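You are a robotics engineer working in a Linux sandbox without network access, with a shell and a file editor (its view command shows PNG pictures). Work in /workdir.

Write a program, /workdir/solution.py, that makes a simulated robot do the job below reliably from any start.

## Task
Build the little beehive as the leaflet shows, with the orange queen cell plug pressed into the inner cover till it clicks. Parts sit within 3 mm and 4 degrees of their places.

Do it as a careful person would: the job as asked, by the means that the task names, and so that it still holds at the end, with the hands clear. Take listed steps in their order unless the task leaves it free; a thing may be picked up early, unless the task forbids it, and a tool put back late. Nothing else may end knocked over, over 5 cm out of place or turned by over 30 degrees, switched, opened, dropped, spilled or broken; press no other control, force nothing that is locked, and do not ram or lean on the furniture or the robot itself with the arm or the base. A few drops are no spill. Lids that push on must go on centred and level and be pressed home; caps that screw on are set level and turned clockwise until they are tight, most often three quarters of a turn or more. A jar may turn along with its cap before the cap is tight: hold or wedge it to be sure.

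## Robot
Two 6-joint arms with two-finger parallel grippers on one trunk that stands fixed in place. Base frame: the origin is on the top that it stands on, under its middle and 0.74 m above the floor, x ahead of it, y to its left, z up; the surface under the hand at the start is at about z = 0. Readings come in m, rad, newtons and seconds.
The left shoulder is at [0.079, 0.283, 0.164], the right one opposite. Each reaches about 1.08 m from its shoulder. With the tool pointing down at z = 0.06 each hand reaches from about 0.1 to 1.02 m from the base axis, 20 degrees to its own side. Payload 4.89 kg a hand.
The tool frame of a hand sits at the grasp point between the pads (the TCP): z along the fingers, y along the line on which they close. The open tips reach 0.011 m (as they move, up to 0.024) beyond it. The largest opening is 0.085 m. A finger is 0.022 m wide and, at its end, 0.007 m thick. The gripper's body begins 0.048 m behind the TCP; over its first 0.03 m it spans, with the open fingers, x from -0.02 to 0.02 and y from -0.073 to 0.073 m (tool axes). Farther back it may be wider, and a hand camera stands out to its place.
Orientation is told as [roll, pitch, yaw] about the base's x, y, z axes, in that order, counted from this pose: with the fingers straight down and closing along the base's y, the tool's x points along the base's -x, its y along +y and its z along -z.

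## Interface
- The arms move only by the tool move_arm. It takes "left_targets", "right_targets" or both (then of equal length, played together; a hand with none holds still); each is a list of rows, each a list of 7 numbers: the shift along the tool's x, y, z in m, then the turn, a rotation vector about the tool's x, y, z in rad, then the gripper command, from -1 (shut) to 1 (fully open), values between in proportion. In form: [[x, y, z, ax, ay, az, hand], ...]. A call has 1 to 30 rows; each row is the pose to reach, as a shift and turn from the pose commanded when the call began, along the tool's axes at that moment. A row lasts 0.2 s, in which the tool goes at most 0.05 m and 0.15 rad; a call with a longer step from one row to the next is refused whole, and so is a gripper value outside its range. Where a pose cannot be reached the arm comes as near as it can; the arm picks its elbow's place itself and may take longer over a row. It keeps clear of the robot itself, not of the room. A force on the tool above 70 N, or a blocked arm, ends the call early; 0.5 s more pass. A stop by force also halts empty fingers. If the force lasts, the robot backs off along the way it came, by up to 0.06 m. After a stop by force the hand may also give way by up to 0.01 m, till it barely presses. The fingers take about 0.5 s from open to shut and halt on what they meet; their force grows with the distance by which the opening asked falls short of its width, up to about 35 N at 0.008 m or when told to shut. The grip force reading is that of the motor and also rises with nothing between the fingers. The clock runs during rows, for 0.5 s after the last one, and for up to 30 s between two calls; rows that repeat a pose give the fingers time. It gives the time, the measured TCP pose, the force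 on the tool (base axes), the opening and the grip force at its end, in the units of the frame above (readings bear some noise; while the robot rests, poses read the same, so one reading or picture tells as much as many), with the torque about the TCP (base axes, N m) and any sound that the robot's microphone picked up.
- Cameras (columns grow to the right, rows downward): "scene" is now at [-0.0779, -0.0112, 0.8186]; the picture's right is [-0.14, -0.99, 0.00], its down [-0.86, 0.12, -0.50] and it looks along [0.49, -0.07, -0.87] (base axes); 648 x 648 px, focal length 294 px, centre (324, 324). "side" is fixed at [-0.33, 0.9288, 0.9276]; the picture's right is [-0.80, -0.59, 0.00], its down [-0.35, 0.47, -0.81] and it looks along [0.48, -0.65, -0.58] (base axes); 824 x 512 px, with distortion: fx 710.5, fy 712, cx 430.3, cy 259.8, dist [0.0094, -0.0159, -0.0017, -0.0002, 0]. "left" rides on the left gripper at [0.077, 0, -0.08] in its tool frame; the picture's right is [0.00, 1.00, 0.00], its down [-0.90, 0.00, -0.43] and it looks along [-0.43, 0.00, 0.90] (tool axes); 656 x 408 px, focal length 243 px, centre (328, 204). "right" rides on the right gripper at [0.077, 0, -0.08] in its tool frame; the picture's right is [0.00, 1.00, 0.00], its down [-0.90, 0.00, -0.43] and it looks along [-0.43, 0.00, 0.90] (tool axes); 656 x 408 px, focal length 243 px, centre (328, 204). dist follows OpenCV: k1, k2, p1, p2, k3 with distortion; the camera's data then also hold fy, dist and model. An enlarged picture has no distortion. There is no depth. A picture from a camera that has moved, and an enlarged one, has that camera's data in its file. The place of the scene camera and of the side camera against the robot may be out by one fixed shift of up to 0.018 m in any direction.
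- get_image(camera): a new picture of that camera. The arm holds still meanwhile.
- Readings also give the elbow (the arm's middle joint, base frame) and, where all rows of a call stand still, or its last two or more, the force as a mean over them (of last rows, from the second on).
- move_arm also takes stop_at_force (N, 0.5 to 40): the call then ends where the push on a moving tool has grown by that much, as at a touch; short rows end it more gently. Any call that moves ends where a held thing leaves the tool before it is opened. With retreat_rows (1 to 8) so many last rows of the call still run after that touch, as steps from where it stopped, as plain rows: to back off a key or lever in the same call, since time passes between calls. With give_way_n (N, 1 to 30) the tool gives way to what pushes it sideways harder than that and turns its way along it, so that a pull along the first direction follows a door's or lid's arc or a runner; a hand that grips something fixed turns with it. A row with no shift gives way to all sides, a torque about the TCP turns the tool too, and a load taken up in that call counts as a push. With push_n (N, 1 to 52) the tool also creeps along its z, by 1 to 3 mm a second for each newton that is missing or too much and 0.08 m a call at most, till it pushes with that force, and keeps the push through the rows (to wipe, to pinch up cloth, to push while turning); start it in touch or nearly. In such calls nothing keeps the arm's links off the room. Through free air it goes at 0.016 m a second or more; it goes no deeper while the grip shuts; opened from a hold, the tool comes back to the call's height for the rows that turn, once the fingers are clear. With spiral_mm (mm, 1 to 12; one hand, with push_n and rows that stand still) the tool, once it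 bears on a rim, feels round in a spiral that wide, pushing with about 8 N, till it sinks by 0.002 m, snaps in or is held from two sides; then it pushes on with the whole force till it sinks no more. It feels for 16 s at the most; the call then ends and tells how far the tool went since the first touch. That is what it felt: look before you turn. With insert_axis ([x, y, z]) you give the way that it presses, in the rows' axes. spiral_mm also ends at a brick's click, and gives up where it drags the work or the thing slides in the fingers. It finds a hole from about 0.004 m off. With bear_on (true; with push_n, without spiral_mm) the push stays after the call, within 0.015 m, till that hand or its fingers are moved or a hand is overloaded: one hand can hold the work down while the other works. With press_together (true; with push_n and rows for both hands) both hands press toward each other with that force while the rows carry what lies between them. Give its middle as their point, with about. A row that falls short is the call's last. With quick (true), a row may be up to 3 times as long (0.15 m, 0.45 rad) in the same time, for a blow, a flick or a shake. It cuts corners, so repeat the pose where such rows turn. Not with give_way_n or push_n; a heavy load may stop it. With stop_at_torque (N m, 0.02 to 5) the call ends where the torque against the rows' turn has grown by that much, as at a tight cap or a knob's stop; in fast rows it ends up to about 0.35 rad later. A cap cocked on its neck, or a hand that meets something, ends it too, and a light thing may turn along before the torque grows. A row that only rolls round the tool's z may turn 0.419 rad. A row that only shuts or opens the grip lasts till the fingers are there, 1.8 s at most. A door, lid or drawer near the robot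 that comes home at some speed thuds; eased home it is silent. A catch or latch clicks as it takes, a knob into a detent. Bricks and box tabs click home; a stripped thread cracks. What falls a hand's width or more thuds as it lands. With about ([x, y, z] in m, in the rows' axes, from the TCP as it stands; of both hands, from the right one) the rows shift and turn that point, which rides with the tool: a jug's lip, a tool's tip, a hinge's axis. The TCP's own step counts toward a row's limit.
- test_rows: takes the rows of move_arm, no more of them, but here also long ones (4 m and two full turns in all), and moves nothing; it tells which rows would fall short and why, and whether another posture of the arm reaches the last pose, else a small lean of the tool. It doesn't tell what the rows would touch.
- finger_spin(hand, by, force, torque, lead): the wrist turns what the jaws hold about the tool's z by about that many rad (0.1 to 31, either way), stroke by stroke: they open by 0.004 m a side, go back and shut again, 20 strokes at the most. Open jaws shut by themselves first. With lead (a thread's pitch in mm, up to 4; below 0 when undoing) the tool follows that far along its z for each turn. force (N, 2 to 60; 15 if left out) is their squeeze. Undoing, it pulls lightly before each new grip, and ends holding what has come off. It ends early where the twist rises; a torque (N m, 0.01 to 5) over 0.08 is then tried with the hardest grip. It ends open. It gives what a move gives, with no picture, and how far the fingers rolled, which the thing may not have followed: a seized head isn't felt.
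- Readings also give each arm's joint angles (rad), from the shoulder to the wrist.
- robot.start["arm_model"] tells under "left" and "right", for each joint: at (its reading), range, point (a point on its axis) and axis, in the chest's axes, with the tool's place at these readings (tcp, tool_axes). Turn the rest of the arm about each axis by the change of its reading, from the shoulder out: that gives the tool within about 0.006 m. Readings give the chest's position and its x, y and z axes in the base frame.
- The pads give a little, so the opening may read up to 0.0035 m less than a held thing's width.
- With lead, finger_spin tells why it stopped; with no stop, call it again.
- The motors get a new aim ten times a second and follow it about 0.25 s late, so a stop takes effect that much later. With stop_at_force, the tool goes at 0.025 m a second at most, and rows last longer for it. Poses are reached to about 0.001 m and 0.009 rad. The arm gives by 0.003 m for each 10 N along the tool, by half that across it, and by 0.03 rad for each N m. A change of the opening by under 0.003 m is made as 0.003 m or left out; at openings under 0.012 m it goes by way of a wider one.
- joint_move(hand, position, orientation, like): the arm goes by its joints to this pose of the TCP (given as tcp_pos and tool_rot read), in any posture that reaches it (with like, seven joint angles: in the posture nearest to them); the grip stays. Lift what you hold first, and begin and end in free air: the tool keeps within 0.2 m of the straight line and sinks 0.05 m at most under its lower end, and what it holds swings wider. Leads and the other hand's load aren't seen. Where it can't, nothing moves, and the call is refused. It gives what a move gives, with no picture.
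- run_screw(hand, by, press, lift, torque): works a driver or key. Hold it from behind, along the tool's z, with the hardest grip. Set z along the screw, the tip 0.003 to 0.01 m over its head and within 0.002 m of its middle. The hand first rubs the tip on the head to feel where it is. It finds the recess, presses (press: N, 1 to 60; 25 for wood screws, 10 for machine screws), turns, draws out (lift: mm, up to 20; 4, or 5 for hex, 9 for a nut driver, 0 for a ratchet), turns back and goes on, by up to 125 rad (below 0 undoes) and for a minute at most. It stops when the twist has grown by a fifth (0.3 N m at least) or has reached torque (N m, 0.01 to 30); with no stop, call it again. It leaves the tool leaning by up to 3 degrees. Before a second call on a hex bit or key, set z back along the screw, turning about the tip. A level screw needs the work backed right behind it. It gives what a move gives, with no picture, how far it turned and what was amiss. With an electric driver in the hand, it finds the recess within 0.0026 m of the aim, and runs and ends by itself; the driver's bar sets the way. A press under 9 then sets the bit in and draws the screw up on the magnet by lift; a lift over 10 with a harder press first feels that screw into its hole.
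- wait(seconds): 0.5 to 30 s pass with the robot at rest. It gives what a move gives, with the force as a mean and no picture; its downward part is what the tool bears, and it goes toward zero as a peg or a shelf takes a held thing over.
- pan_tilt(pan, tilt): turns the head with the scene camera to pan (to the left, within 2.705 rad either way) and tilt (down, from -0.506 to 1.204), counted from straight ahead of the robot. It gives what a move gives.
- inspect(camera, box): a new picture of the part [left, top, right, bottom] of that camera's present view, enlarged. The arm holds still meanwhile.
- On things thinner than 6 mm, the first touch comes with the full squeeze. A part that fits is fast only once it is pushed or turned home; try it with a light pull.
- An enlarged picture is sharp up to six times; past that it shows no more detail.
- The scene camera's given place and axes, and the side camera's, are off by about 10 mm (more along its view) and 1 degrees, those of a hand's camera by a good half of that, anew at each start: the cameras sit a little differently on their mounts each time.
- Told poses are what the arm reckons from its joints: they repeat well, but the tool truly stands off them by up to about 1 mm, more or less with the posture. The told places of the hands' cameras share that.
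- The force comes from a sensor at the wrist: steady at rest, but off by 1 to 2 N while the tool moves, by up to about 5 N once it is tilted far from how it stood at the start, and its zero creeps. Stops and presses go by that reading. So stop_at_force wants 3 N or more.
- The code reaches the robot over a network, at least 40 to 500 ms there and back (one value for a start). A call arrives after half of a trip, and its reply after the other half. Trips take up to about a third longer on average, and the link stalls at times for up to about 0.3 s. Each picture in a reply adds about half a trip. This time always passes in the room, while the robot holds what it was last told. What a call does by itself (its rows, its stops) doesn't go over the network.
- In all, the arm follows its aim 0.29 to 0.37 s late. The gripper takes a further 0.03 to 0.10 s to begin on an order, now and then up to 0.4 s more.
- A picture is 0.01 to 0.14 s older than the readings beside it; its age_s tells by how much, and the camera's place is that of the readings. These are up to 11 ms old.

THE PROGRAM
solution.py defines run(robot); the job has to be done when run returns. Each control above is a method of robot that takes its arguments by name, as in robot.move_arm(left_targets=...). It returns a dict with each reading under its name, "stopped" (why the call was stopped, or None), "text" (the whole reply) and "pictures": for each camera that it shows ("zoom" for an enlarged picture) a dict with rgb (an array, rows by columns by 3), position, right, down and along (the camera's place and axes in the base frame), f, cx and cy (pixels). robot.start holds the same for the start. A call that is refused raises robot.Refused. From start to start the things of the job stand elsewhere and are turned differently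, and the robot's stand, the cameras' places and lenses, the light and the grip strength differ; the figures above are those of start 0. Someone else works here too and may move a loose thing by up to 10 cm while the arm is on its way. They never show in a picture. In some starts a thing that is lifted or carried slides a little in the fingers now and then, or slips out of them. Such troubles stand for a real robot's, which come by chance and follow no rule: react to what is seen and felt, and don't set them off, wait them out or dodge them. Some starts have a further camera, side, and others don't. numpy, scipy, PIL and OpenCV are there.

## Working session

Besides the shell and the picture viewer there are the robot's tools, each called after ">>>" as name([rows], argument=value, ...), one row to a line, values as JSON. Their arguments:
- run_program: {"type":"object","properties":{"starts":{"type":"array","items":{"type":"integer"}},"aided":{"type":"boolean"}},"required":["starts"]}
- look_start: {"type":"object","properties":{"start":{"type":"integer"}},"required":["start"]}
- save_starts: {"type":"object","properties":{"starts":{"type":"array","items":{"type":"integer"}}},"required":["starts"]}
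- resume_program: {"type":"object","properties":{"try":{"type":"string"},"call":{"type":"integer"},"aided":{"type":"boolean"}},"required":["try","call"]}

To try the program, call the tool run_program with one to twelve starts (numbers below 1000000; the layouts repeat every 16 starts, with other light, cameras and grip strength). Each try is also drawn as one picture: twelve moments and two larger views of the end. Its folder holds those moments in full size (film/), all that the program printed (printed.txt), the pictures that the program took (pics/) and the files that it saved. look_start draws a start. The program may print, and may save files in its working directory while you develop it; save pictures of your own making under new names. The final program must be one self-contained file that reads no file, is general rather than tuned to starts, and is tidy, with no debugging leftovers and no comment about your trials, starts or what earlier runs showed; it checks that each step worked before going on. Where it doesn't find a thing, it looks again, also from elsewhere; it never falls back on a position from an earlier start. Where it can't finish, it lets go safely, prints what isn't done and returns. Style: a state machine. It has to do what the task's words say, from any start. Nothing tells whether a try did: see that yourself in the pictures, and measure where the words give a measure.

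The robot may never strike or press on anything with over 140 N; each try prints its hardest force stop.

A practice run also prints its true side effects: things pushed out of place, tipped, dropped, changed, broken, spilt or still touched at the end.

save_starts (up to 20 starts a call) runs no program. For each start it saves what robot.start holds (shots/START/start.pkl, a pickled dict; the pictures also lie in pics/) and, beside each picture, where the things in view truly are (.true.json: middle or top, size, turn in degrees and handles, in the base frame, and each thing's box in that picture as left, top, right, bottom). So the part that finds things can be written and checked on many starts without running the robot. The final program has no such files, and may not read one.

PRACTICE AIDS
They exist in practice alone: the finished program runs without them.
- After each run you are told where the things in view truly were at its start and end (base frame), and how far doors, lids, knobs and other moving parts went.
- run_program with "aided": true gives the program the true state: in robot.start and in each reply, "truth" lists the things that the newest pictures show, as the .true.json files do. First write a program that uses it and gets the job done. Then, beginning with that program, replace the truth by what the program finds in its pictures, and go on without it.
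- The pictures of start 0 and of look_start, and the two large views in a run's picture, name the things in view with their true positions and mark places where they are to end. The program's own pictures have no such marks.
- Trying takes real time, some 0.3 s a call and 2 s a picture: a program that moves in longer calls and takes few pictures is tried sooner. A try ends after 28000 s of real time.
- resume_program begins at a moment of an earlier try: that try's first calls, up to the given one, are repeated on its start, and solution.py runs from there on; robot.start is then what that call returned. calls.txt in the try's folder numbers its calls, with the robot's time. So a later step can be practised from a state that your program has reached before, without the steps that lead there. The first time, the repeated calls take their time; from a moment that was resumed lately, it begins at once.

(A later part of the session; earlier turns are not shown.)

```bash
cd /workdir; cat src/40* src/45*
```

```text
# ---------------------------------------------------------------- pictures, and fitting shapes to their edges

# Colours as measured against the table's: weight, then middle and spread of brightness, warmth and greenness.
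SWATCHES = (
    (TABLE, 3.0, (0.05, -0.01, 0.0), (0.2, 0.07, 0.03)),
    (TABLE, 2.0, (-0.4, 0.1, 0.01), (0.3, 0.09, 0.04)),
    (PINE, 1.0, (0.6, -0.08, 0.12), (0.14, 0.08, 0.035)),
    (PINE, 1.0, (0.35, 0.04, 0.12), (0.16, 0.07, 0.035)),
    (PINE, 0.3, (0.55, -0.24, 0.27), (0.14, 0.11, 0.09)),
    (PINE, 0.7, (-0.15, 0.18, 0.14), (0.25, 0.1, 0.05)),
    (WHITE, 1.0, (0.5, -0.37, 0.0), (0.22, 0.08, 0.035)),
    (WHITE, 0.7, (0.1, -0.24, 0.03), (0.25, 0.09, 0.04)),
    (YELLOW, 1.0, (-0.3, 0.8, 0.7), (0.35, 0.22, 0.2)),
    (YELLOW, 1.0, (0.2, 0.42, 0.5), (0.38, 0.16, 0.14)),
    (BLUE, 1.0, (-0.25, -1.05, -0.03), (0.4, 0.2, 0.08)),
    (GREEN, 1.0, (-0.1, -0.42, 0.75), (0.5, 0.15, 0.22)),
    (RED, 1.0, (-0.1, 0.38, -0.6), (0.45, 0.13, 0.13)),
    (ORANGE, 0.7, (-0.05, 0.8, 0.03), (0.4, 0.22, 0.16)),
    (DARK, 0.6, (-0.8, 0.1, -0.1), (0.5, 0.18, 0.1)),
    (OTHER_COLOUR, 1.0, (-0.5, -0.2, 0.0), (1.0, 0.6, 0.5)),
)
COLOUR_AXES = np.array([[1 / 3, 1 / 3, 1 / 3], [1, 0, -1], [-1, 2, -1]], np.float32)


class Camera:
    """What is learnt about a camera during the job: how it sits on its mount, and its colour cast."""

    def __init__(self, name, first_picture):
        self.name, self.first_picture = name, first_picture
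        self.fix = np.eye(4)
        self.doubt = np.repeat((0.012, 0.02) if name == 'scene' else (0.006, 0.01), 3)
        self.table_colour = None


def told_pose(picture):
    return pose(picture['position'], Rotation.from_matrix(np.c_[picture['right'], picture['down'], picture['along']]).as_matrix())


class View:
    """One picture, where it is told to be taken from, and the balls of the robot's body that may be in its way."""

    def __init__(self, camera, picture, told, body):
        self.camera, self.rgb, self.told = camera, picture['rgb'], told
        self.focal, self.centre = picture['f'], np.array([picture['cx'], picture['cy']]) - 0.5
        self.size = np.array(self.rgb.shape[1::-1])
        self.body = body[np.linalg.norm(body[:, :3] - told[:3, 3], axis=1) > body[:, 3] + 0.015]

    def tones(self):
        return cv2.GaussianBlur(np.log(self.rgb.astype(np.float32) + 25), (0, 0), 0.8)

    @property
    def where(self):
        return self.told @ self.camera.fix

    def project(self, points):
        """The pixels of points, and the points in the camera's frame."""
        local = apply(inverse(self.where), points)
        return local[..., :2] / np.maximum(local[..., 2:], 1e-3) * self.focal + self.centre, local

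    def rays(self, pixels):
        local = np.c_[(pixels - self.centre) / self.focal, np.ones(len(pixels))]
        return unit(local @ self.where[:3, :3].T)

    def _shades(self):
        small = cv2.resize(cv2.GaussianBlur(self.rgb, (0, 0), 0.7), None, fx=0.5, fy=0.5, interpolation=cv2.INTER_AREA)
        return np.log(small.astype(np.float32) + 8) @ COLOUR_AXES.T

    def colours(self):
        """At half size: for each colour, how much a pixel speaks for it (up to 1) or against it."""
        shades = self._shades() - self.camera.table_colour
        chances = np.zeros((OTHER_COLOUR + 1,) + shades.shape[:2], np.float32)
        for colour, weight, middle, spread in SWATCHES:
            squares = (((shades - np.float32(middle)) / np.float32(spread)) ** 2).sum(axis=2)
            chances[colour] += np.float32(weight / np.prod(spread)) * (1 + squares / 12) ** -7.5
        chances /= chances.sum(axis=0)
        verdicts = 1.2 * chances - 0.2 - 0.6 * chances[TABLE]
        verdicts[OTHER_COLOUR] = 0
        return verdicts.astype(np.float16)

    def learn_colour_cast(self):
        spots = np.array(list(itertools.product(np.arange(0.05, 0.75, 0.015), np.arange(-0.6, 0.6, 0.015), [0])))
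        pixels = (self.project(spots[self.shows(spots)])[0] / 2).astype(int)
        samples = self._shades()[pixels[:, 1], pixels[:, 0]]
        misses = np.abs((samples - np.median(samples, axis=0)) * (0.2, 1, 2)).sum(axis=1)
        self.camera.table_colour = np.median(samples[misses < np.percentile(misses, 60)], axis=0)

    def clear_of_body(self):
        """At half size: 1 where the robot is not in the picture, else 0."""
        columns, rows = np.meshgrid(*(np.arange(3.5, length, 8) for length in self.size))
        clear = ~meets_balls(self.where[:3, 3], self.rays(np.c_[columns.ravel(), rows.ravel()]), np.inf, self.body)
        return cv2.resize(clear.reshape(rows.shape).astype(np.float32), self.colours.shape[:0:-1])

    def shows(self, points):
        """Which points lie in the picture and not behind the robot."""
        pixels, local = self.project(points)
        seen = (local[:, 2] > 0.02) & ((pixels > 3) & (pixels < self.size - 4)).all(axis=1)
        eye = self.where[:3, 3]
        seen[seen] = ~meets_balls(eye, unit(points[seen] - eye), np.linalg.norm(local[seen], axis=1), self.body)
        return seen

    def in_sight(self, shape, where, points, others):
        """Which of a shape's points lie in the picture with nothing before them."""
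        eye, placed = self.where[:3, 3], apply(where, points)
        seen = self.shows(placed)
        seen[seen] = ~shape.hides(apply(inverse(where), eye), points[seen], -0.1 * MM)
        for other in others:
            back = inverse(other.where)
            seen[seen] = ~other.shape.hides(apply(back, eye), apply(back, placed[seen]), 0.3 * MM)
        return seen


class Edges:
    """The edges of a placed shape that a view should show, and the picture's own edges beside them."""

    def __init__(self, view, shape, where, others, reach, most=600):
        facing = np.einsum('ijk,ik->ij', shape.edge_normals,
                           apply(inverse(where), view.where[:3, 3]) - shape.edge_points) > 0
        chosen = np.flatnonzero(np.where(shape.edge_sharp, facing.any(axis=1), facing[:, 0] != facing[:, 1]))
        share = max(1, len(chosen) / most)
        chosen = chosen[:most][view.in_sight(shape, where, shape.edge_points[chosen[:most]], others)]
        self.view, self.points, self.lengths = view, shape.edge_points[chosen], share * shape.edge_lengths[chosen]
        self.outline = facing[chosen, 0] != facing[chosen, 1]
        self.pixels, local = view.project(apply(where, self.points))
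        ahead = unit(view.project(apply(where, self.points + 1e-4 * shape.edge_tangents[chosen]))[0] - self.pixels)
        self.across = ahead[:, ::-1] * (-1, 1)
        self.pixel_size = (np.median(local[:, 2]) if len(chosen) else 1.0) / view.focal
        self.reach = int(np.clip(reach / self.pixel_size, 3, 60))
        self.offsets, self.strengths = self._peaks(ahead)

    def _peaks(self, ahead):
        steps = np.arange(-self.reach - 2, self.reach + 3)
        profile = np.zeros((len(ahead), len(steps), 3), np.float32)
        for aside in (-2, 0, 2) if len(ahead) else ():
            spots = (self.pixels + aside * ahead)[:, None] + self.across[:, None] * steps[:, None]
            profile += cv2.remap(self.view.tones, spots.astype(np.float32), None, cv2.INTER_LINEAR,
                                 borderMode=cv2.BORDER_REPLICATE) / 3
        slope = np.linalg.norm(profile[:, 2:] - profile[:, :-2], axis=2)
        before, here, after = slope[:, :-2], slope[:, 1:-1], slope[:, 2:]
        offsets = steps[2:-2] + 0.5 * (before - after) / np.minimum(before - 2 * here + after, -1e-6)
        return offsets, np.where((here > before) & (here >= after), np.clip((here - 0.03) / 0.12, 0, 1), 0)

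    def pull(self, where, width):
        """For each point: how far its best edge lies (px), how much that counts, and its place for the camera."""
        pixels, local = self.view.project(apply(where, self.points))
        misses = self.offsets - np.einsum('ij,ij->i', pixels - self.pixels, self.across)[:, None]
        weights = self.strengths / (1 + (misses / width) ** 2) ** 2
        best = np.arange(len(pixels)), weights.argmax(axis=1)
        return misses[best], weights[best], local


def adjust(sightings, reaches, others=(), cameras=()):
    """Moves things, and the given cameras, till the things' edges lie on those in the views.

    A sighting is (thing, views, pivot, spread): the thing may stray from its present pose by
    about the six spreads along and about the axes of the pivot, a pose in the thing's frame.
    """
    things = [thing for thing, _, _, _ in sightings]
    priors = [thing.where for thing in things]
    count = 6 * (len(things) + len(cameras))
    stiffness = 1 / np.concatenate([spread for *_, spread in sightings] + [camera.doubt for camera in cameras]) ** 2
    for reach in reaches:
        found = [(k, Edges(view, thing.shape, thing.where, [t for t in (*things, *others) if t is not thing], reach))
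                 for k, (thing, views, _, _) in enumerate(sightings) for view in views]
        for narrowing in (0.7, 0.55, 0.4, 0.3):
            strayed = [twist(inverse(prior @ pivot) @ thing.where @ pivot)
                       for prior, (thing, _, pivot, _) in zip(priors, sightings)]
            strayed = np.concatenate(strayed + [twist(camera.fix) for camera in cameras])
            normal, right = np.diag(stiffness), -stiffness * strayed
            for k, edges in found:
                thing, _, pivot, _ = sightings[k]
                misses, weights, local = edges.pull(thing.where, max(0.8, narrowing * edges.reach))
                slopes = np.c_[edges.across, -np.einsum('ij,ij->i', edges.across, local[:, :2] / local[:, 2:])]
                slopes *= edges.view.focal / local[:, 2:]
                pushes = slopes @ edges.view.where[:3, :3].T @ (thing.where @ pivot)[:3, :3]
                rows = np.zeros((len(local), count))
                rows[:, 6 * k:6 * k + 6] = np.c_[pushes, np.cross(apply(inverse(pivot), edges.points), pushes)]
                if edges.view.camera in cameras:
                    column = 6 * (len(things) + cameras.index(edges.view.camera))
                    rows[:, column:column + 6] = -np.c_[slopes, np.cross(local, slopes)]
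                weights = weights / (1 + (1.5 * MM / edges.pixel_size) ** 2) / max(1, len(local) / 200)
                normal += rows.T @ (rows * weights[:, None])
                right += rows.T @ (weights * misses)
            steps = np.linalg.solve(normal, right).reshape(-1, 6)
            for (thing, _, pivot, _), step in zip(sightings, steps):
                thing.where = thing.where @ pivot @ from_twist(step) @ inverse(pivot)
            for camera, step in zip(cameras, steps[len(things):]):
                camera.fix = camera.fix @ from_twist(step)


# ---------------------------------------------------------------- searching pictures for things

EDGE_WORTH = 0.01
LEVEL = np.array([1, 1, 1e-3, 1e-3, 1e-3, 1])


class Clues:
    """What a view says about a shape, less what other things account for; scores many poses at once."""

    def __init__(self, view, shape, others):
        self.view, self.shape = view, shape
        self.palette, self.face_layers = np.unique(shape.face_colours, return_inverse=True)
        self.verdicts = view.colours[self.palette].astype(np.float32)
        clear = view.clear_of_body()
        self.free = clear.copy()
        for other in others:
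            for piece in other.shape.pieces:
                pixels, local = view.project(apply(other.where, piece.corners))
                if local[:, 2].min() > 0.02:
                    outline = cv2.convexHull(np.int32(pixels / 2 + 0.25))
                    cv2.fillConvexPoly(self.free, outline, 0)
                    for colour, layer in zip(self.palette, self.verdicts):
                        if colour == piece.colour or other.kind == 'leaflet':
                            cv2.fillConvexPoly(layer, outline, -0.1)
        self.verdicts *= clear
        self.maps = None

    def marks(self, colour):
        """The pixels that show a colour, and about how much surface they stand for."""
        layer = cv2.blur(self.verdicts[list(self.palette).index(colour)], (2, 2))
        rays = self.view.rays(2.0 * np.argwhere(layer > 0.4)[:, ::-1] + 0.5)
        eye = self.view.where[:3, 3]
        spots = eye + rays * (eye[2] - 0.05) / np.maximum(-rays[:, 2:], 1e-3)
        on_table = (np.abs(spots[:, :2] - (0.4, 0)) < (0.44, 0.85)).all(axis=1)
        return rays[on_table], (((spots[on_table] - eye) @ self.view.where[:3, 2] * 2 / self.view.focal) ** 2)

    def coarsen(self, grain, distance):
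        """Prepares maps whose pixels cover the grain at that distance, with a border that says nothing."""
        size = np.round(self.view.size * min(0.7, distance / (self.view.focal * grain))).astype(int)
        tones = cv2.resize(self.view.tones, size, interpolation=cv2.INTER_AREA)
        dx, dy = cv2.Sobel(tones, -1, 1, 0, scale=1 / 8), cv2.Sobel(tones, -1, 0, 1, scale=1 / 8)
        straight, slant = (dx * dx - dy * dy).sum(axis=2), 2 * (dx * dy).sum(axis=2)
        free = 0.4 + 0.6 * cv2.resize(self.free, size, interpolation=cv2.INTER_AREA)
        strength = free / (np.hypot(straight, slant) + 0.08 ** 2)
        layers = [cv2.resize(layer, size, interpolation=cv2.INTER_AREA) for layer in self.verdicts]
        layers += [straight * strength, slant * strength]
        self.maps = np.pad([cv2.GaussianBlur(layer, (0, 0), 0.8) for layer in layers], ((0, 0), (1, 1), (1, 1)))

    def _cells(self, local):
        rows, columns = self.maps.shape[1:]
        scale = (np.array([columns, rows]) - 2) / self.view.size
        nearness = 1 / np.maximum(local[:, 2], 0.01)
        u, v = (np.clip(local[:, k] * nearness * float(self.view.focal * scale[k])
                        + float((self.view.centre[k] + 0.5) * scale[k] + 1), 0, limit - 1).astype(np.int32)
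                for k, limit in enumerate((columns, rows)))
        return v * columns + u

    def scores(self, poses, faces=300, edges=200):
        shape, maps = self.shape, self.maps.reshape(len(self.maps), -1)
        local = np.float32(inverse(self.view.where) @ poses)
        axes, origins = local[:, :3, :3], local[:, :3, 3:]
        eyes = -(axes * origins).sum(axis=1)

        def facing(points, normals):
            return eyes @ np.float32(normals.T) - np.float32((points * normals).sum(axis=1))

        points = shape.face_points[:faces]
        verdicts = maps[self.face_layers[:faces], self._cells(axes @ np.float32(points.T) + origins)]
        total = (np.maximum(facing(points, shape.face_normals[:faces]), 0) * verdicts).mean(axis=1)
        total *= shape.face_area * len(shape.face_points) / np.linalg.norm(eyes - shape.middle, axis=1)

        points, normals = shape.edge_points[:edges], shape.edge_normals[:edges]
        first, second = facing(points, normals[:, 0]) > 0, facing(points, normals[:, 1]) > 0
        shown = (first != second) | (first & shape.edge_sharp[:edges])
        places, tangents = axes @ np.float32(points.T) + origins, axes @ np.float32(shape.edge_tangents[:edges].T)
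        x = places[:, 1] * tangents[:, 2] - places[:, 2] * tangents[:, 1]
        y = places[:, 2] * tangents[:, 0] - places[:, 0] * tangents[:, 2]
        cells = self._cells(places)
        match = (maps[-2, cells] * (x * x - y * y) + maps[-1, cells] * 2 * x * y) / (x * x + y * y + 1e-12)
        worth = min(EDGE_WORTH, shape.radius / 6) * len(shape.edge_points) / len(points)
        return total + worth * (shown * match) @ shape.edge_lengths[:edges]


def stances(kind, count, random, fallen):
    """Random poses over the origin in which a thing may stand, or lie if it has fallen."""
    shape = SHAPES[kind]
    yaws = turns(2, random.uniform(0, 2 * math.pi, count))
    if not fallen and kind != 'plug':
        return shift(z=MARKS[kind][1] * MM) @ yaws
    if kind == 'plug':
        sides = np.array([turn(x=-76 * DEG)] * 5 + [turn(x=math.pi)])
    else:
        sides = from_twist(np.c_[np.zeros((24, 3)), Rotation.create_group('O').as_rotvec()])
    leans = random.normal(size=(count, 2)) * random.choice((0.0, 0.15, 0.5), (count, 1)) * fallen
    poses = yaws @ from_twist(np.c_[np.zeros((count, 3)), leans, np.zeros(count)]) @ random.choice(sides, count)
    poses[:, 2, 3] = -(poses[:, 2, :3] @ shape.corners.T).min(axis=1)
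    poses[:, 2, 3] += fallen * random.choice((0, 0, 0.01, 0.025, 0.05, 0.14), count)
    return poses


def guesses(kind, clues, count, random, fallen):
    """Poses that put some point of the thing's telling colour on a pixel of that colour."""
    shape, colour = SHAPES[kind], MARKS[kind][0]
    found = []
    for clue in clues:
        rays, areas = clue.marks(colour)
        if len(rays):
            rays, eye = random.choice(rays, count, p=areas / areas.sum()), clue.view.where[:3, 3]
            poses = stances(kind, count, random, fallen)
            points = random.choice(shape.face_points[shape.face_colours == colour], count)
            points = np.einsum('ijk,ik->ij', poses[:, :3, :3], points) + poses[:, :3, 3]
            poses[:, :3, 3] += eye + rays * (points[:, 2:] - eye[2]) / rays[:, 2:] - points
            found.append(poses)
    return np.concatenate(found) if found else np.zeros((0, 4, 4))


def climb(clues, poses, pivot, spread, random, climbers=40, keep=3):
    """Lets the best of some poses climb to better scores; gives the best few that differ."""
    shape, count = clues[0].shape, 16
    best = None
    for grain, strides in ((1, (1, 0.7, 0.5)), (0.5, (0.4, 0.3, 0.2)), (0.25, (0.15, 0.1, 0.06))):
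        for clue in clues:
            places = poses[:, :3, :3] @ shape.middle + poses[:, :3, 3]
            distance = np.median(np.linalg.norm(places - clue.view.where[:3, 3], axis=1))
            clue.coarsen(grain * min(0.005, shape.radius / 8), distance)
        if best is None:
            best = np.concatenate([sum(clue.scores(part, 100, 60) for clue in clues)
                                   for part in np.array_split(poses, 1 + len(poses) // 2000)])
        poses = poses[np.argsort(-best)[:climbers]]
        for stride in strides:
            steps = random.normal(size=(len(poses) * count, 6)) * spread * stride * (random.random((len(poses) * count, 6)) < 0.6)
            steps[::count] = 0
            tries = np.repeat(poses, count, axis=0) @ pivot @ from_twist(steps) @ inverse(pivot)
            sunk = np.maximum(0, -0.003 - tries[:, 2, 3] - (tries[:, 2, :3] @ shape.corners.T).min(axis=1))
            scores = (sum(clue.scores(tries) for clue in clues) - sunk * shape.radius * len(clues)).reshape(-1, count)
            poses, best = tries.reshape(-1, count, 4, 4)[np.arange(len(poses)), scores.argmax(axis=1)], scores.max(axis=1)
        climbers, count = math.ceil(climbers / 2), count + 8
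    chosen = []
    for candidate in poses[np.argsort(-best)]:
        if all(mismatch(shape, candidate, other) > 0.005 for other in chosen):
            chosen.append(candidate)
    return chosen[:keep]


def mismatch(shape, first, second):
    """How far the corners of a shape's bounding box in one pose lie from the nearest ones in another."""
    gaps = apply(first, shape.box.corners)[:, None] - apply(second, shape.box.corners)
    return np.linalg.norm(gaps, axis=2).min(axis=1).max()


class Agreement:
    """How well views bear out a thing's pose: shares of its edges and of its colours, and how much of it they show."""

    def __init__(self, thing, views, others):
        shape, sums = thing.shape, np.zeros(4)
        for view in views:
            edges = Edges(view, shape, thing.where, others, 0.003)
            matched = edges.pull(thing.where, max(2, 0.002 / edges.pixel_size))[1]
            eye = apply(inverse(thing.where), view.where[:3, 3])
            facing = np.einsum('ij,ij->i', shape.face_normals, unit(eye - shape.face_points))[:2000]
            chosen = np.flatnonzero((facing > 0) & (shape.face_colours[:2000] != OTHER_COLOUR))
            chosen = chosen[view.in_sight(shape, thing.where, shape.face_points[chosen], others)]
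            cells = (view.project(apply(thing.where, shape.face_points[chosen]))[0] / 2 + 0.25).astype(int)
            areas = facing[chosen] * shape.face_area * len(shape.face_points) / len(facing)
            lengths = edges.lengths * np.where(edges.outline, 1, 0.5)
            sums += (lengths @ matched, lengths.sum(),
                     areas @ view.colours[shape.face_colours[chosen], cells[:, 1], cells[:, 0]], areas.sum())
        self.edges, self.colours = sums[0] / max(sums[1], 1e-9), sums[2] / max(sums[3], 1e-9)
        self.shown = sums[1] / (5 * shape.radius)
        self.score = sums[2] + 2 * min(EDGE_WORTH, shape.radius / 6) * (sums[0] - 0.3 * sums[1])


def best_fit(thing, poses, views, others, pivot, spread):
    """Fits a thing to the views' edges from each of some poses; gives the fit that agrees best, and its agreement."""
    fits = [thing.at(where) for where in poses]
    for fit in fits:
        adjust([(fit, views, pivot, spread)], (0.005, 0.003, 0.002), others)
    return max(((fit, Agreement(fit, views, others)) for fit in fits), key=lambda pair: pair[1].score)


def freedom(kind, reach):
    """The pivot and the spreads with which a loose thing may stray by about the reach."""
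    shape = SHAPES[kind]
    spread = np.repeat((reach, min(0.5, reach / shape.radius)), 3)
    return shift(*shape.middle), spread * (LEVEL if kind in ALWAYS_LEVEL else (1, 1, 0.6, 0.7, 0.7, 1))


def find(kind, views, others, random, fallen=False):
    """Searches all of the table for a thing of some kind that is not among the others."""
    clues = [Clues(view, SHAPES[kind], others) for view in views]
    clues = sorted(clues, key=lambda clue: -clue.marks(MARKS[kind][0])[1].sum())[:5]
    poses = guesses(kind, clues, (12000 if fallen else 4000) // len(clues), random, fallen)
    if not len(poses):
        return None, None
    pivot, spread = freedom(kind, min(0.02, SHAPES[kind].radius / 4))
    poses = climb(clues, poses, pivot, spread, random, climbers=100 if fallen else 40)
    if kind in ('floor', 'cover', 'frame', 'feeder', 'vent board', 'entrance board'):
        poses.append(poses[0] @ pivot @ (turn(z=math.pi) if kind in ('floor', 'cover') else turn(x=math.pi)) @ inverse(pivot))
    return best_fit(Thing(kind, None), poses, [clue.view for clue in clues], others, pivot, spread)


def refind(thing, views, others, pivot, spread, random):
    """Searches round a thing's last pose, within about twice the spreads."""
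    steps = random.normal(size=(1200, 6)) * spread * random.random((1200, 1)) * 1.5
    poses = thing.where @ pivot @ from_twist(steps) @ inverse(pivot)
    poses = climb([Clues(view, thing.shape, others) for view in views], poses, pivot, spread / 2, random, 12, 2)
    return best_fit(thing, [thing.where] + poses, views, others, pivot, spread)


def seen_alone(thing, view, random):
    """The pose that a thing seems to have in one view of a camera that may sit a little askew."""
    along = unit(thing.shape.middle - apply(inverse(thing.where), view.where[:3, 3]))
    pivot = pose(thing.shape.middle, Rotation.align_vectors([along], [UP])[0].as_matrix())
    return refind(thing, [view], [], pivot, np.array([0.012, 0.012, 0.015, 0.02, 0.02, 0.03]), random)


def calibrate(camera, views, hive, spread, random):
    """Finds how a camera sits on its mount from its views of the hive, which may stray by the spread."""
    sightings = [(view, *seen_alone(hive, view, random)) for view in views]
    sightings = [(view, apply(inverse(view.where) @ seen.where, hive.shape.box.corners))
                 for view, seen, agreement in sightings if agreement.edges > 0.4]

    def misses(unknowns):
        corners = apply(hive.where @ from_twist(unknowns[6:]), hive.shape.box.corners)
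        gaps = [apply(view.told @ from_twist(unknowns[:6]), local) - corners for view, local in sightings]
        return np.r_[np.ravel(gaps) / 0.002, unknowns / np.r_[camera.doubt, spread] / 2]

    best = least_squares(misses, np.r_[twist(camera.fix), np.zeros(6)], loss='cauchy', x_scale=0.01).x
    views = [view for (view, _), gaps in zip(sightings, misses(best)[:-12].reshape(-1, 24)) if np.abs(gaps).mean() < 1]
    camera.fix, hive.where = from_twist(best[:6]), hive.where @ from_twist(best[6:])
    adjust([(hive, views, np.eye(4), spread)], (0.003, 0.002, 0.002), cameras=[camera])
    return len(views)
```

```bash
cd /workdir; cat src/50* src/55* src/60*
```

```text
# ---------------------------------------------------------------- free space, and routes through it

LINK_PADDING = (0.0, 0.027, 0.014, 0.012, 0.01, 0.0)
BACK_WALL, RAIL_TOP, OVER_ALL_PARTS = 0.82, 0.45, 0.17


def solid_balls(hand, joints, opening):
    """The balls of each link, grown to what the link really pushes aside."""
    return [balls + (0, 0, 0, padding) for balls, padding in zip(body_balls(hand, joints, opening), LINK_PADDING)]


def whole_arm(hand, joints, opening):
    return np.concatenate(solid_balls(hand, joints, opening), axis=1).reshape(-1, 4)


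def surface_balls(shape, where):
    """Balls without a radius that stand for the surface of a shape."""
    corners = np.vstack([piece.corners[::1 + len(piece.corners) // 16] for piece in shape.pieces])
    points = np.vstack([corners, shape.edge_points[:80], shape.face_points[:50]])
    return np.c_[apply(where, points), np.zeros(len(points))]


class Room:
    """The things on the table and the walls round it. While some are not found, all below `level` counts as taken."""

    def __init__(self):
        self.things = []
        self.level = 0.0
        self.side_walls = (-0.5, 0.5)
        self.least_pan = dict.fromkeys(SIDES, JOINT_LOW[0])

    def all_but(self, *left_out):
        return [thing for thing in self.things if thing not in left_out]

    def gaps(self, balls, skip=(), far=0.045):
        """How far each of some balls stays from the things; wide gaps are told as `far`."""
        flat, things = balls.reshape(-1, 4), self.all_but(*skip)
        gaps = np.full(len(flat), far)
        low = np.flatnonzero(flat[:, 2] - flat[:, 3] < max([thing.corners[:, 2].max() for thing in things], default=0) + far)
        for thing in things:
            near = low[np.linalg.norm(flat[low, :3] - thing.middle, axis=1) - flat[low, 3] < thing.shape.radius + far]
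            if len(near):
                gaps[near] = np.minimum(gaps[near], thing.shape.gaps(apply(inverse(thing.where), flat[near, :3]), flat[near, 3], far))
        return gaps.reshape(balls.shape[:-1])

    def _wall_gap(self, balls):
        x, y, z, radius = np.moveaxis(balls, -1, 0)
        sideways = np.minimum(y - self.side_walls[0], self.side_walls[1] - y)
        return (np.minimum(BACK_WALL - x, np.where(x > 0.25, np.maximum(sideways, np.minimum(z - RAIL_TOP, 0.65 - x)), 1)) - radius).min(axis=-1)

    def slack(self, hand, joints, opening, load=None, skip=(), other=None):
        """The room to spare for a batch of joints, in four columns.

        They tell it for the upper arm, for the rest of the arm, for the hand and its load (balls in the
        tool's frame) among the things, and toward the balls of the other arm.
        """
        joints = np.atleast_2d(joints)
        base, upper, fore, wrist, flange, gripper = solid_balls(hand, joints, opening)
        carried = np.zeros((len(joints), 0, 4)) if load is None else balls_at(links(hand, joints)[-1], load)
        moving = np.concatenate([upper, fore, wrist, flange, gripper, carried], axis=1)
        if other is None:
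            other = rod(*[(BASE_X, -SIDES[hand] * BASE_Y, z) for z in (0, SHOULDER_Z)], 0.09)
        elbow, palm = upper.shape[1], moving.shape[1] - gripper.shape[1] - carried.shape[1]
        gaps = self.gaps(moving, skip)
        gaps[:, elbow:] = np.minimum(gaps, moving[..., 2] - moving[..., 3] - self.level)[:, elbow:]
        padded = np.concatenate([gripper, carried + (0, 0, 0, 0.015)], axis=1)
        rest = [gaps[:, elbow:palm].min(axis=1) - 0.008, self._wall_gap(moving[:, elbow:]), wrist_reach(joints) - 0.06,
                gap_between(np.concatenate([flange, padded], axis=1), np.concatenate([base, upper], axis=1)) - 0.002,
                gap_between(padded[:, padded[0, :, 3] != 0.042], fore) - 0.004, gap_between(moving, MAST) - 0.008]
        return np.c_[np.minimum(gaps[:, :elbow].min(axis=1) - 0.002, 0.1 * (joints[:, 0] - self.least_pan[hand])),
                     np.min(rest, axis=0), gaps[:, palm:].min(axis=1), gap_between(moving, other)]

    def route(self, hand, start, goal, opening, margin, random, load=None, skip=(), other=None):
        """Joint vectors that lead to the goal, over the tops of the parts if possible; None if none is found."""
        def spare(joints):
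            return self.slack(hand, joints, opening, load, skip, other) - (0, 0, margin, min(margin, 0.02))

        ends = np.array([start, goal])
        at_ends = spare(ends)
        if at_ends[1, 3] < min(0.002 - min(margin, 0.02), at_ends[0, 3]):
            return None
        lacking = np.maximum(0, (0.001, 0.001, 0.004, 0.002) - at_ends)

        def free(joints):
            travel = np.abs(joints[:, None] - ends) @ JOINT_LEVER
            allowed = np.maximum(0, lacking - travel[..., None] * (0, 0.02, 0.1, 0.1)).max(axis=1)
            return (spare(joints) + allowed >= 0).all(axis=1)

        def passable(first, second):
            count = 2 + int(np.abs(second - first) @ JOINT_LEVER / 0.02)
            way = np.linspace(first, second, count + 1)[1:-1]
            return all(free(way[k::3]).all() for k in range(min(3, len(way))))

        tools = links(hand, ends)[-1]
        front = np.vstack([hand_balls(round(opening / MM))] + ([] if load is None else [load]))
        rises = np.maximum(0, OVER_ALL_PARTS - (balls_at(tools, front) @ (0, 0, 1, -1)).min(axis=1))
        raised = joints_for(hand, [shift(z=rise + extra) @ tool for extra in (0, 0.06, 0.15) for tool, rise in zip(tools, rises)])
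        nodes = np.vstack([ends, raised[np.isfinite(raised).all(axis=1)]])
        closed = set()
        for count, scatter in ((0, 0), (60, 0.3), (120, 0.7)):
            blends = random.random((count, 1))
            extra = start + blends * (goal - start) + random.normal(size=(count, 6)) * scatter * (1, 1, 1, 1, 0.6, 1)
            extra = np.clip(extra, JOINT_LOW + 0.1, JOINT_HIGH - 0.1)
            nodes = np.vstack([nodes, extra[free(extra)]]) if count else nodes
            costs = np.linalg.norm((nodes[:, None] - nodes) * JOINT_LEVER, axis=2) + 0.05
            places = links(hand, nodes)[-1][:, :3, 3]
            for end, rise in enumerate(rises):
                sideways = np.linalg.norm(places[:, :2] - places[end, :2], axis=1)
                costs[end] = costs[:, end] = costs[end] + min(rise / 0.03, 1) * np.minimum(10 * sideways, 0.6)
            verdicts = dict.fromkeys(closed, False)
            for _ in range(70):
                for first, second in closed:
                    costs[first, second] = costs[second, first] = np.inf
                before = dijkstra(costs, indices=1, return_predecessors=True)[1]
                if before[0] < 0:
                    break
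                path = [0]
                while path[-1] != 1:
                    path.append(before[path[-1]])
                for leg in itertools.pairwise(path):
                    if leg not in verdicts:
                        verdicts[leg] = passable(*nodes[list(leg)])
                    if not verdicts[leg]:
                        closed.add(leg)
                        break
                else:
                    return nodes[path[1:]]
        return None

    def unhidden(self, eye, points):
        """Which points no thing hides from the eye."""
        seen = np.ones(len(points), bool)
        for thing in self.things:
            back = inverse(thing.where)
            seen &= ~thing.shape.hides(apply(back, eye), apply(back, points), -1.5 * MM)
        return seen


# ---------------------------------------------------------------- moving an arm

STRIDE, TOUCH = 0.042, 6
REST = np.array([0.1, -0.4, 1.6, 1.2, math.pi / 2, 0])
SPARE_POSTURES = np.array([(pan, lift, elbow, lift + elbow - pitch, math.pi / 2, 0) for pan in (0.1, 0.5, -0.4, -0.9, -1.4)
                           for lift, elbow, pitch in ((-0.4, 1.6, 0), (-0.6, 1.2, -0.8))])


class Setback(Exception):
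    """A step has not gone as planned."""


class Arm:
    """An arm with its camera. `load` is the thing in its fingers and `hold` that thing's pose in the tool's frame."""

    def __init__(self, robot, hand, readings, room, random):
        self.robot, self.hand, self.readings, self.room, self.random = robot, hand, readings, room, random
        self.camera = Camera(hand, robot.start['pictures'][hand])
        self.opening = WIDEST
        self.other = self.load = self.hold = self.grip = None

    @property
    def tool(self):
        rotation = Rotation.from_euler('xyz', self.readings[self.hand + '_tool_rot']).as_matrix()
        return pose(self.readings[self.hand + '_tcp_pos'], rotation) @ FINGERS_DOWN

    @property
    def joints(self):
        return np.delete(self.readings[self.hand + '_joint angles'], 2)

    @property
    def width(self):
        return float(np.clip(self.readings[self.hand + '_width'], 0, WIDEST))

    @property
    def balls(self):
        return whole_arm(self.hand, self.joints, self.width)

    @property
    def heard_click(self):
        return any(word in (self.readings.get('heard') or '') for word in ('snap', 'click'))

    @property
    def load_balls(self):
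        return surface_balls(self.load.shape, self.hold) if self.load else None

    def take_readings(self, reply):
        """Notes a reply, and where the things in both hands now are."""
        self.readings.update({'heard': None, **reply})
        for arm in (self, self.other):
            if arm.load and arm.width < min(0.002, arm.grip.width / 3):
                lost, arm.load = arm.load, None
                if arm.other.load is not lost:
                    self.room.things.remove(lost)
                raise Setback(f'the {lost.kind} has slipped out of the {arm.hand} hand')
            if arm.load:
                arm.load.where = arm.tool @ arm.hold

    def settle(self):
        self.take_readings(self.robot.wait(seconds=0.5))

    def _send(self, rows, **guard):
        rows = [[*map(float, row), self.opening / (WIDEST / 2) - 1] for row in rows]
        reply = self.robot.move_arm(**{self.hand + '_targets': rows}, **guard)
        self.take_readings(reply)
        if reply['stopped'] and 'as much as was asked' not in reply['stopped']:
            self.settle()
            raise Setback(reply['stopped'])
        return bool(reply['stopped'])

    def follow(self, tools, **guard):
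        """Leads the tool through poses that lie close together; tells whether a touch has ended the move."""
        tools = list(tools)
        while tools:
            tools[:1] = between(self.tool, tools[0], STRIDE)
            back = inverse(self.tool)
            rows = [twist(back @ tool) for tool in tools[:30]]
            rows = list(itertools.takewhile(lambda row: np.linalg.norm(row[3:]) < 1.5, rows))
            if self._send(rows, **guard):
                return True
            distance, angle = apart(self.tool, tools[len(rows) - 1])
            if distance > 0.02 or angle > 0.08:
                raise Setback(f'the {self.hand} hand did not get where it was sent')
            del tools[:len(rows)]
        return False

    def line(self, goal, stride=STRIDE, **guard):
        return self.follow(between(self.tool, goal, stride), **guard)

    def set_opening(self, opening):
        self.opening = opening
        self._send(np.zeros((2, 6)))

    def travel(self, goal, opening=None):
        """Goes to a joint vector by a free route; tells whether there is one."""
        opening = self.opening if opening is None else opening
        for margin in (0.03 if self.load else 0.02, 0.01):
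            route = self.room.route(self.hand, self.joints, goal, max(self.width, opening), margin, self.random,
                                    self.load_balls, [self.load], self.other.balls)
            if route is not None:
                break
        else:
            return False
        tools = []
        for start, end in itertools.pairwise([self.joints, *route]):
            way = links(self.hand, np.linspace(start, end, 41))[-1]
            most = np.max([apart(first, second) for first, second in itertools.pairwise(way)], axis=0)
            count = max(1, math.ceil(40 * max(most / (STRIDE, 0.13))))
            tools += list(links(self.hand, np.linspace(start, end, count + 1)[[*range(1, count + 1), count]])[-1])
        self.opening = opening
        self.follow(tools)
        return True

    def rest(self):
        """Folds the arm up, out of the scene camera's way."""
        return any(self.travel(REST + (pan, 0, 0, 0, 0, 0), None if self.load else WIDEST) for pan in (0, 0.15, 0.3))


def cheapest(options, surcharge, patience=40):
    """Of (cost, ...) tuples, the one that is cheapest with its surcharge, which is only worked out where it may matter."""
    best, misses = (math.inf,), 0
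    for cost, *rest in sorted(options, key=lambda option: option[0]):
        if cost >= best[0] or misses > patience * max(1, best[0] - cost):
            break
        cost += surcharge(*rest)
        best, misses = ((cost, *rest), 0) if cost < best[0] else (best, misses + 1)
    return best if len(best) > 1 else None


# ---------------------------------------------------------------- taking pictures from good places


def samples(*things):
    """Points spread over the surfaces of things."""
    return np.vstack([apply(thing.where, thing.shape.face_points[:60]) for thing in things])


class Eyes:
    """The three cameras."""

    def __init__(self, robot, arms, room, random):
        self.robot, self.arms, self.room, self.random = robot, arms, room, random
        self.scene = Camera('scene', robot.start['pictures']['scene'])
        self.cameras = [self.scene] + [arm.camera for arm in arms.values()]
        for camera in self.cameras:
            self.view(camera).learn_colour_cast()

    def view(self, camera, picture=None):
        """A picture as taken just now; without one, just what the camera would have in its field."""
        told = told_pose(camera.first_picture) if camera is self.scene else self.arms[camera.name].tool @ CAMERA
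        body = [balls[0] for arm in self.arms.values() for balls in body_balls(arm.hand, arm.joints, arm.width)]
        return View(camera, picture or camera.first_picture, told, np.vstack(body + [MAST]))

    def take(self, camera, points=None, margin=0.02):
        """A new picture, enlarged as far as it still shows the points with a margin round them."""
        field = self.view(camera)
        if points is not None:
            pixels, local = field.project(points)
            border = margin * field.focal / np.maximum(local[:, 2:], 0.02)
            low, high = np.clip([(pixels - border).min(axis=0), (pixels + border).max(axis=0)], 0, field.size)
            half = max(1 / 6, *((high - low) / field.size)) * field.size / 2
            if half[0] < 0.42 * field.size[0]:
                middle = np.clip((low + high) / 2, half, field.size - half)
                box = [int(round(value)) for value in (*(middle - half), *(middle + half))]
                return self.view(camera, self.robot.inspect(camera=camera.name, box=box)['pictures']['zoom'])
        return self.view(camera, self.robot.get_image(camera=camera.name)['pictures'][camera.name])

    def views_of(self, points, margin=0.02):
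        """New pictures from each camera that has a fair share of the points in sight."""
        self.arms['left'].settle()
        fields = [self.view(camera) for camera in self.cameras]
        return [self.take(field.camera, points, margin) for field in fields
                if (field.shows(points) & self.room.unhidden(field.where[:3, 3], points)).mean() > 0.06]

    def _vantages(self, target, distances, count=2500):
        """Random poses of a hand whose camera has the target a little above the middle of its picture."""
        bearing, roll = self.random.uniform(-math.pi, math.pi, (2, count))
        steepness = self.random.uniform(8 * DEG, 65 * DEG, count)
        cameras = shift(*target) @ turns(2, bearing) @ turns(0, math.pi - steepness) @ turns(2, roll)
        cameras[:, :3, 3] -= cameras[:, :3, 2] * self.random.uniform(*distances, (count, 1))
        return cameras @ turn(x=-9 * DEG) @ inverse(CAMERA)

    def go_and_see(self, arm, points, dislike, distances=(0.27, 0.36), clear_of=None, in_the_way=None):
        """Takes a hand to where its camera sees the points well; tells whether it found a place.

        `dislike` gives a cost for a batch of camera poses. The arm keeps away from the balls `clear_of`
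        and looks past the balls `in_the_way`; both are the other arm as it stands if left out.
        """
        present = arm.other.balls
        clear_of = present if clear_of is None else np.vstack([clear_of, present])
        in_the_way = present if in_the_way is None else in_the_way
        joints = joints_for(arm.hand, self._vantages((points.min(axis=0) + points.max(axis=0)) / 2, distances))
        joints = np.vstack([arm.joints, SPARE_POSTURES, joints[((joints > JOINT_LOW + 0.1) & (joints < JOINT_HIGH - 0.1)).all(axis=1)]])
        tools = links(arm.hand, joints)[-1]
        crowded = gap_between(balls_at(tools, rod((0, 0, -0.01), (0, 0, -0.25), 0.04, 2)), clear_of[clear_of[:, 3] > 0.015]) < 0.04
        costs = (dislike(tools @ CAMERA) + 0.4 * np.linalg.norm((joints - arm.joints) * JOINT_LEVER, axis=1)
                 + 0.3 * np.linalg.norm((joints - REST) * JOINT_LEVER, axis=1) + 0.25 * (np.arange(len(joints)) > 0))
        fingers = hand_balls(round(WIDEST / MM))

        @functools.cache
        def surcharge(k):
            if (self.room.slack(arm.hand, joints[k], WIDEST, other=clear_of)[0] < (0, 0.005, 0.035, 0.035)).any():
                return math.inf
            body = np.vstack([balls_at(tools[k:k + 1], fingers)[0], in_the_way])
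            field = View(arm.camera, arm.camera.first_picture, tools[k] @ CAMERA, body)
            seen = field.shows(points) & self.room.unhidden(field.where[:3, 3], points)
            return 3 * max(0.0, 1 - seen.mean() / 0.45) + max(0.0, np.linalg.norm(points.mean(axis=0) - field.where[:3, 3]) - distances[1]) * 4

        options = {k: (cost, k) for k, cost in enumerate(costs) if not crowded[k]}
        for _ in range(4):
            choice = cheapest(options.values(), surcharge, 15)
            if choice is None:
                break
            if choice[1] == 0 and arm.opening == WIDEST or arm.travel(joints[choice[1]], WIDEST):
                return True
            del options[choice[1]]
        return False


def likeness(earlier):
    """A dislike for camera poses that are close to those of some earlier views."""
    def dislike(cameras):
        gaps = [np.linalg.norm(cameras[:, :3, 3] - view.told[:3, 3], axis=1) / 0.2
                + 0.4 * np.linalg.norm(cameras[:, :3, 0] - view.told[:3, 0], axis=1) for view in earlier]
        return 2 * np.maximum(0, 1.6 - np.min(gaps + [np.full(len(cameras), 1.6)], axis=0))
    return dislike


def askance(target, axis):
    """A dislike for camera poses that do not see the target along an axis, from either side."""
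    return lambda cameras: 2 * (1 - np.abs(unit(cameras[:, :3, 3] - target) @ axis))
```

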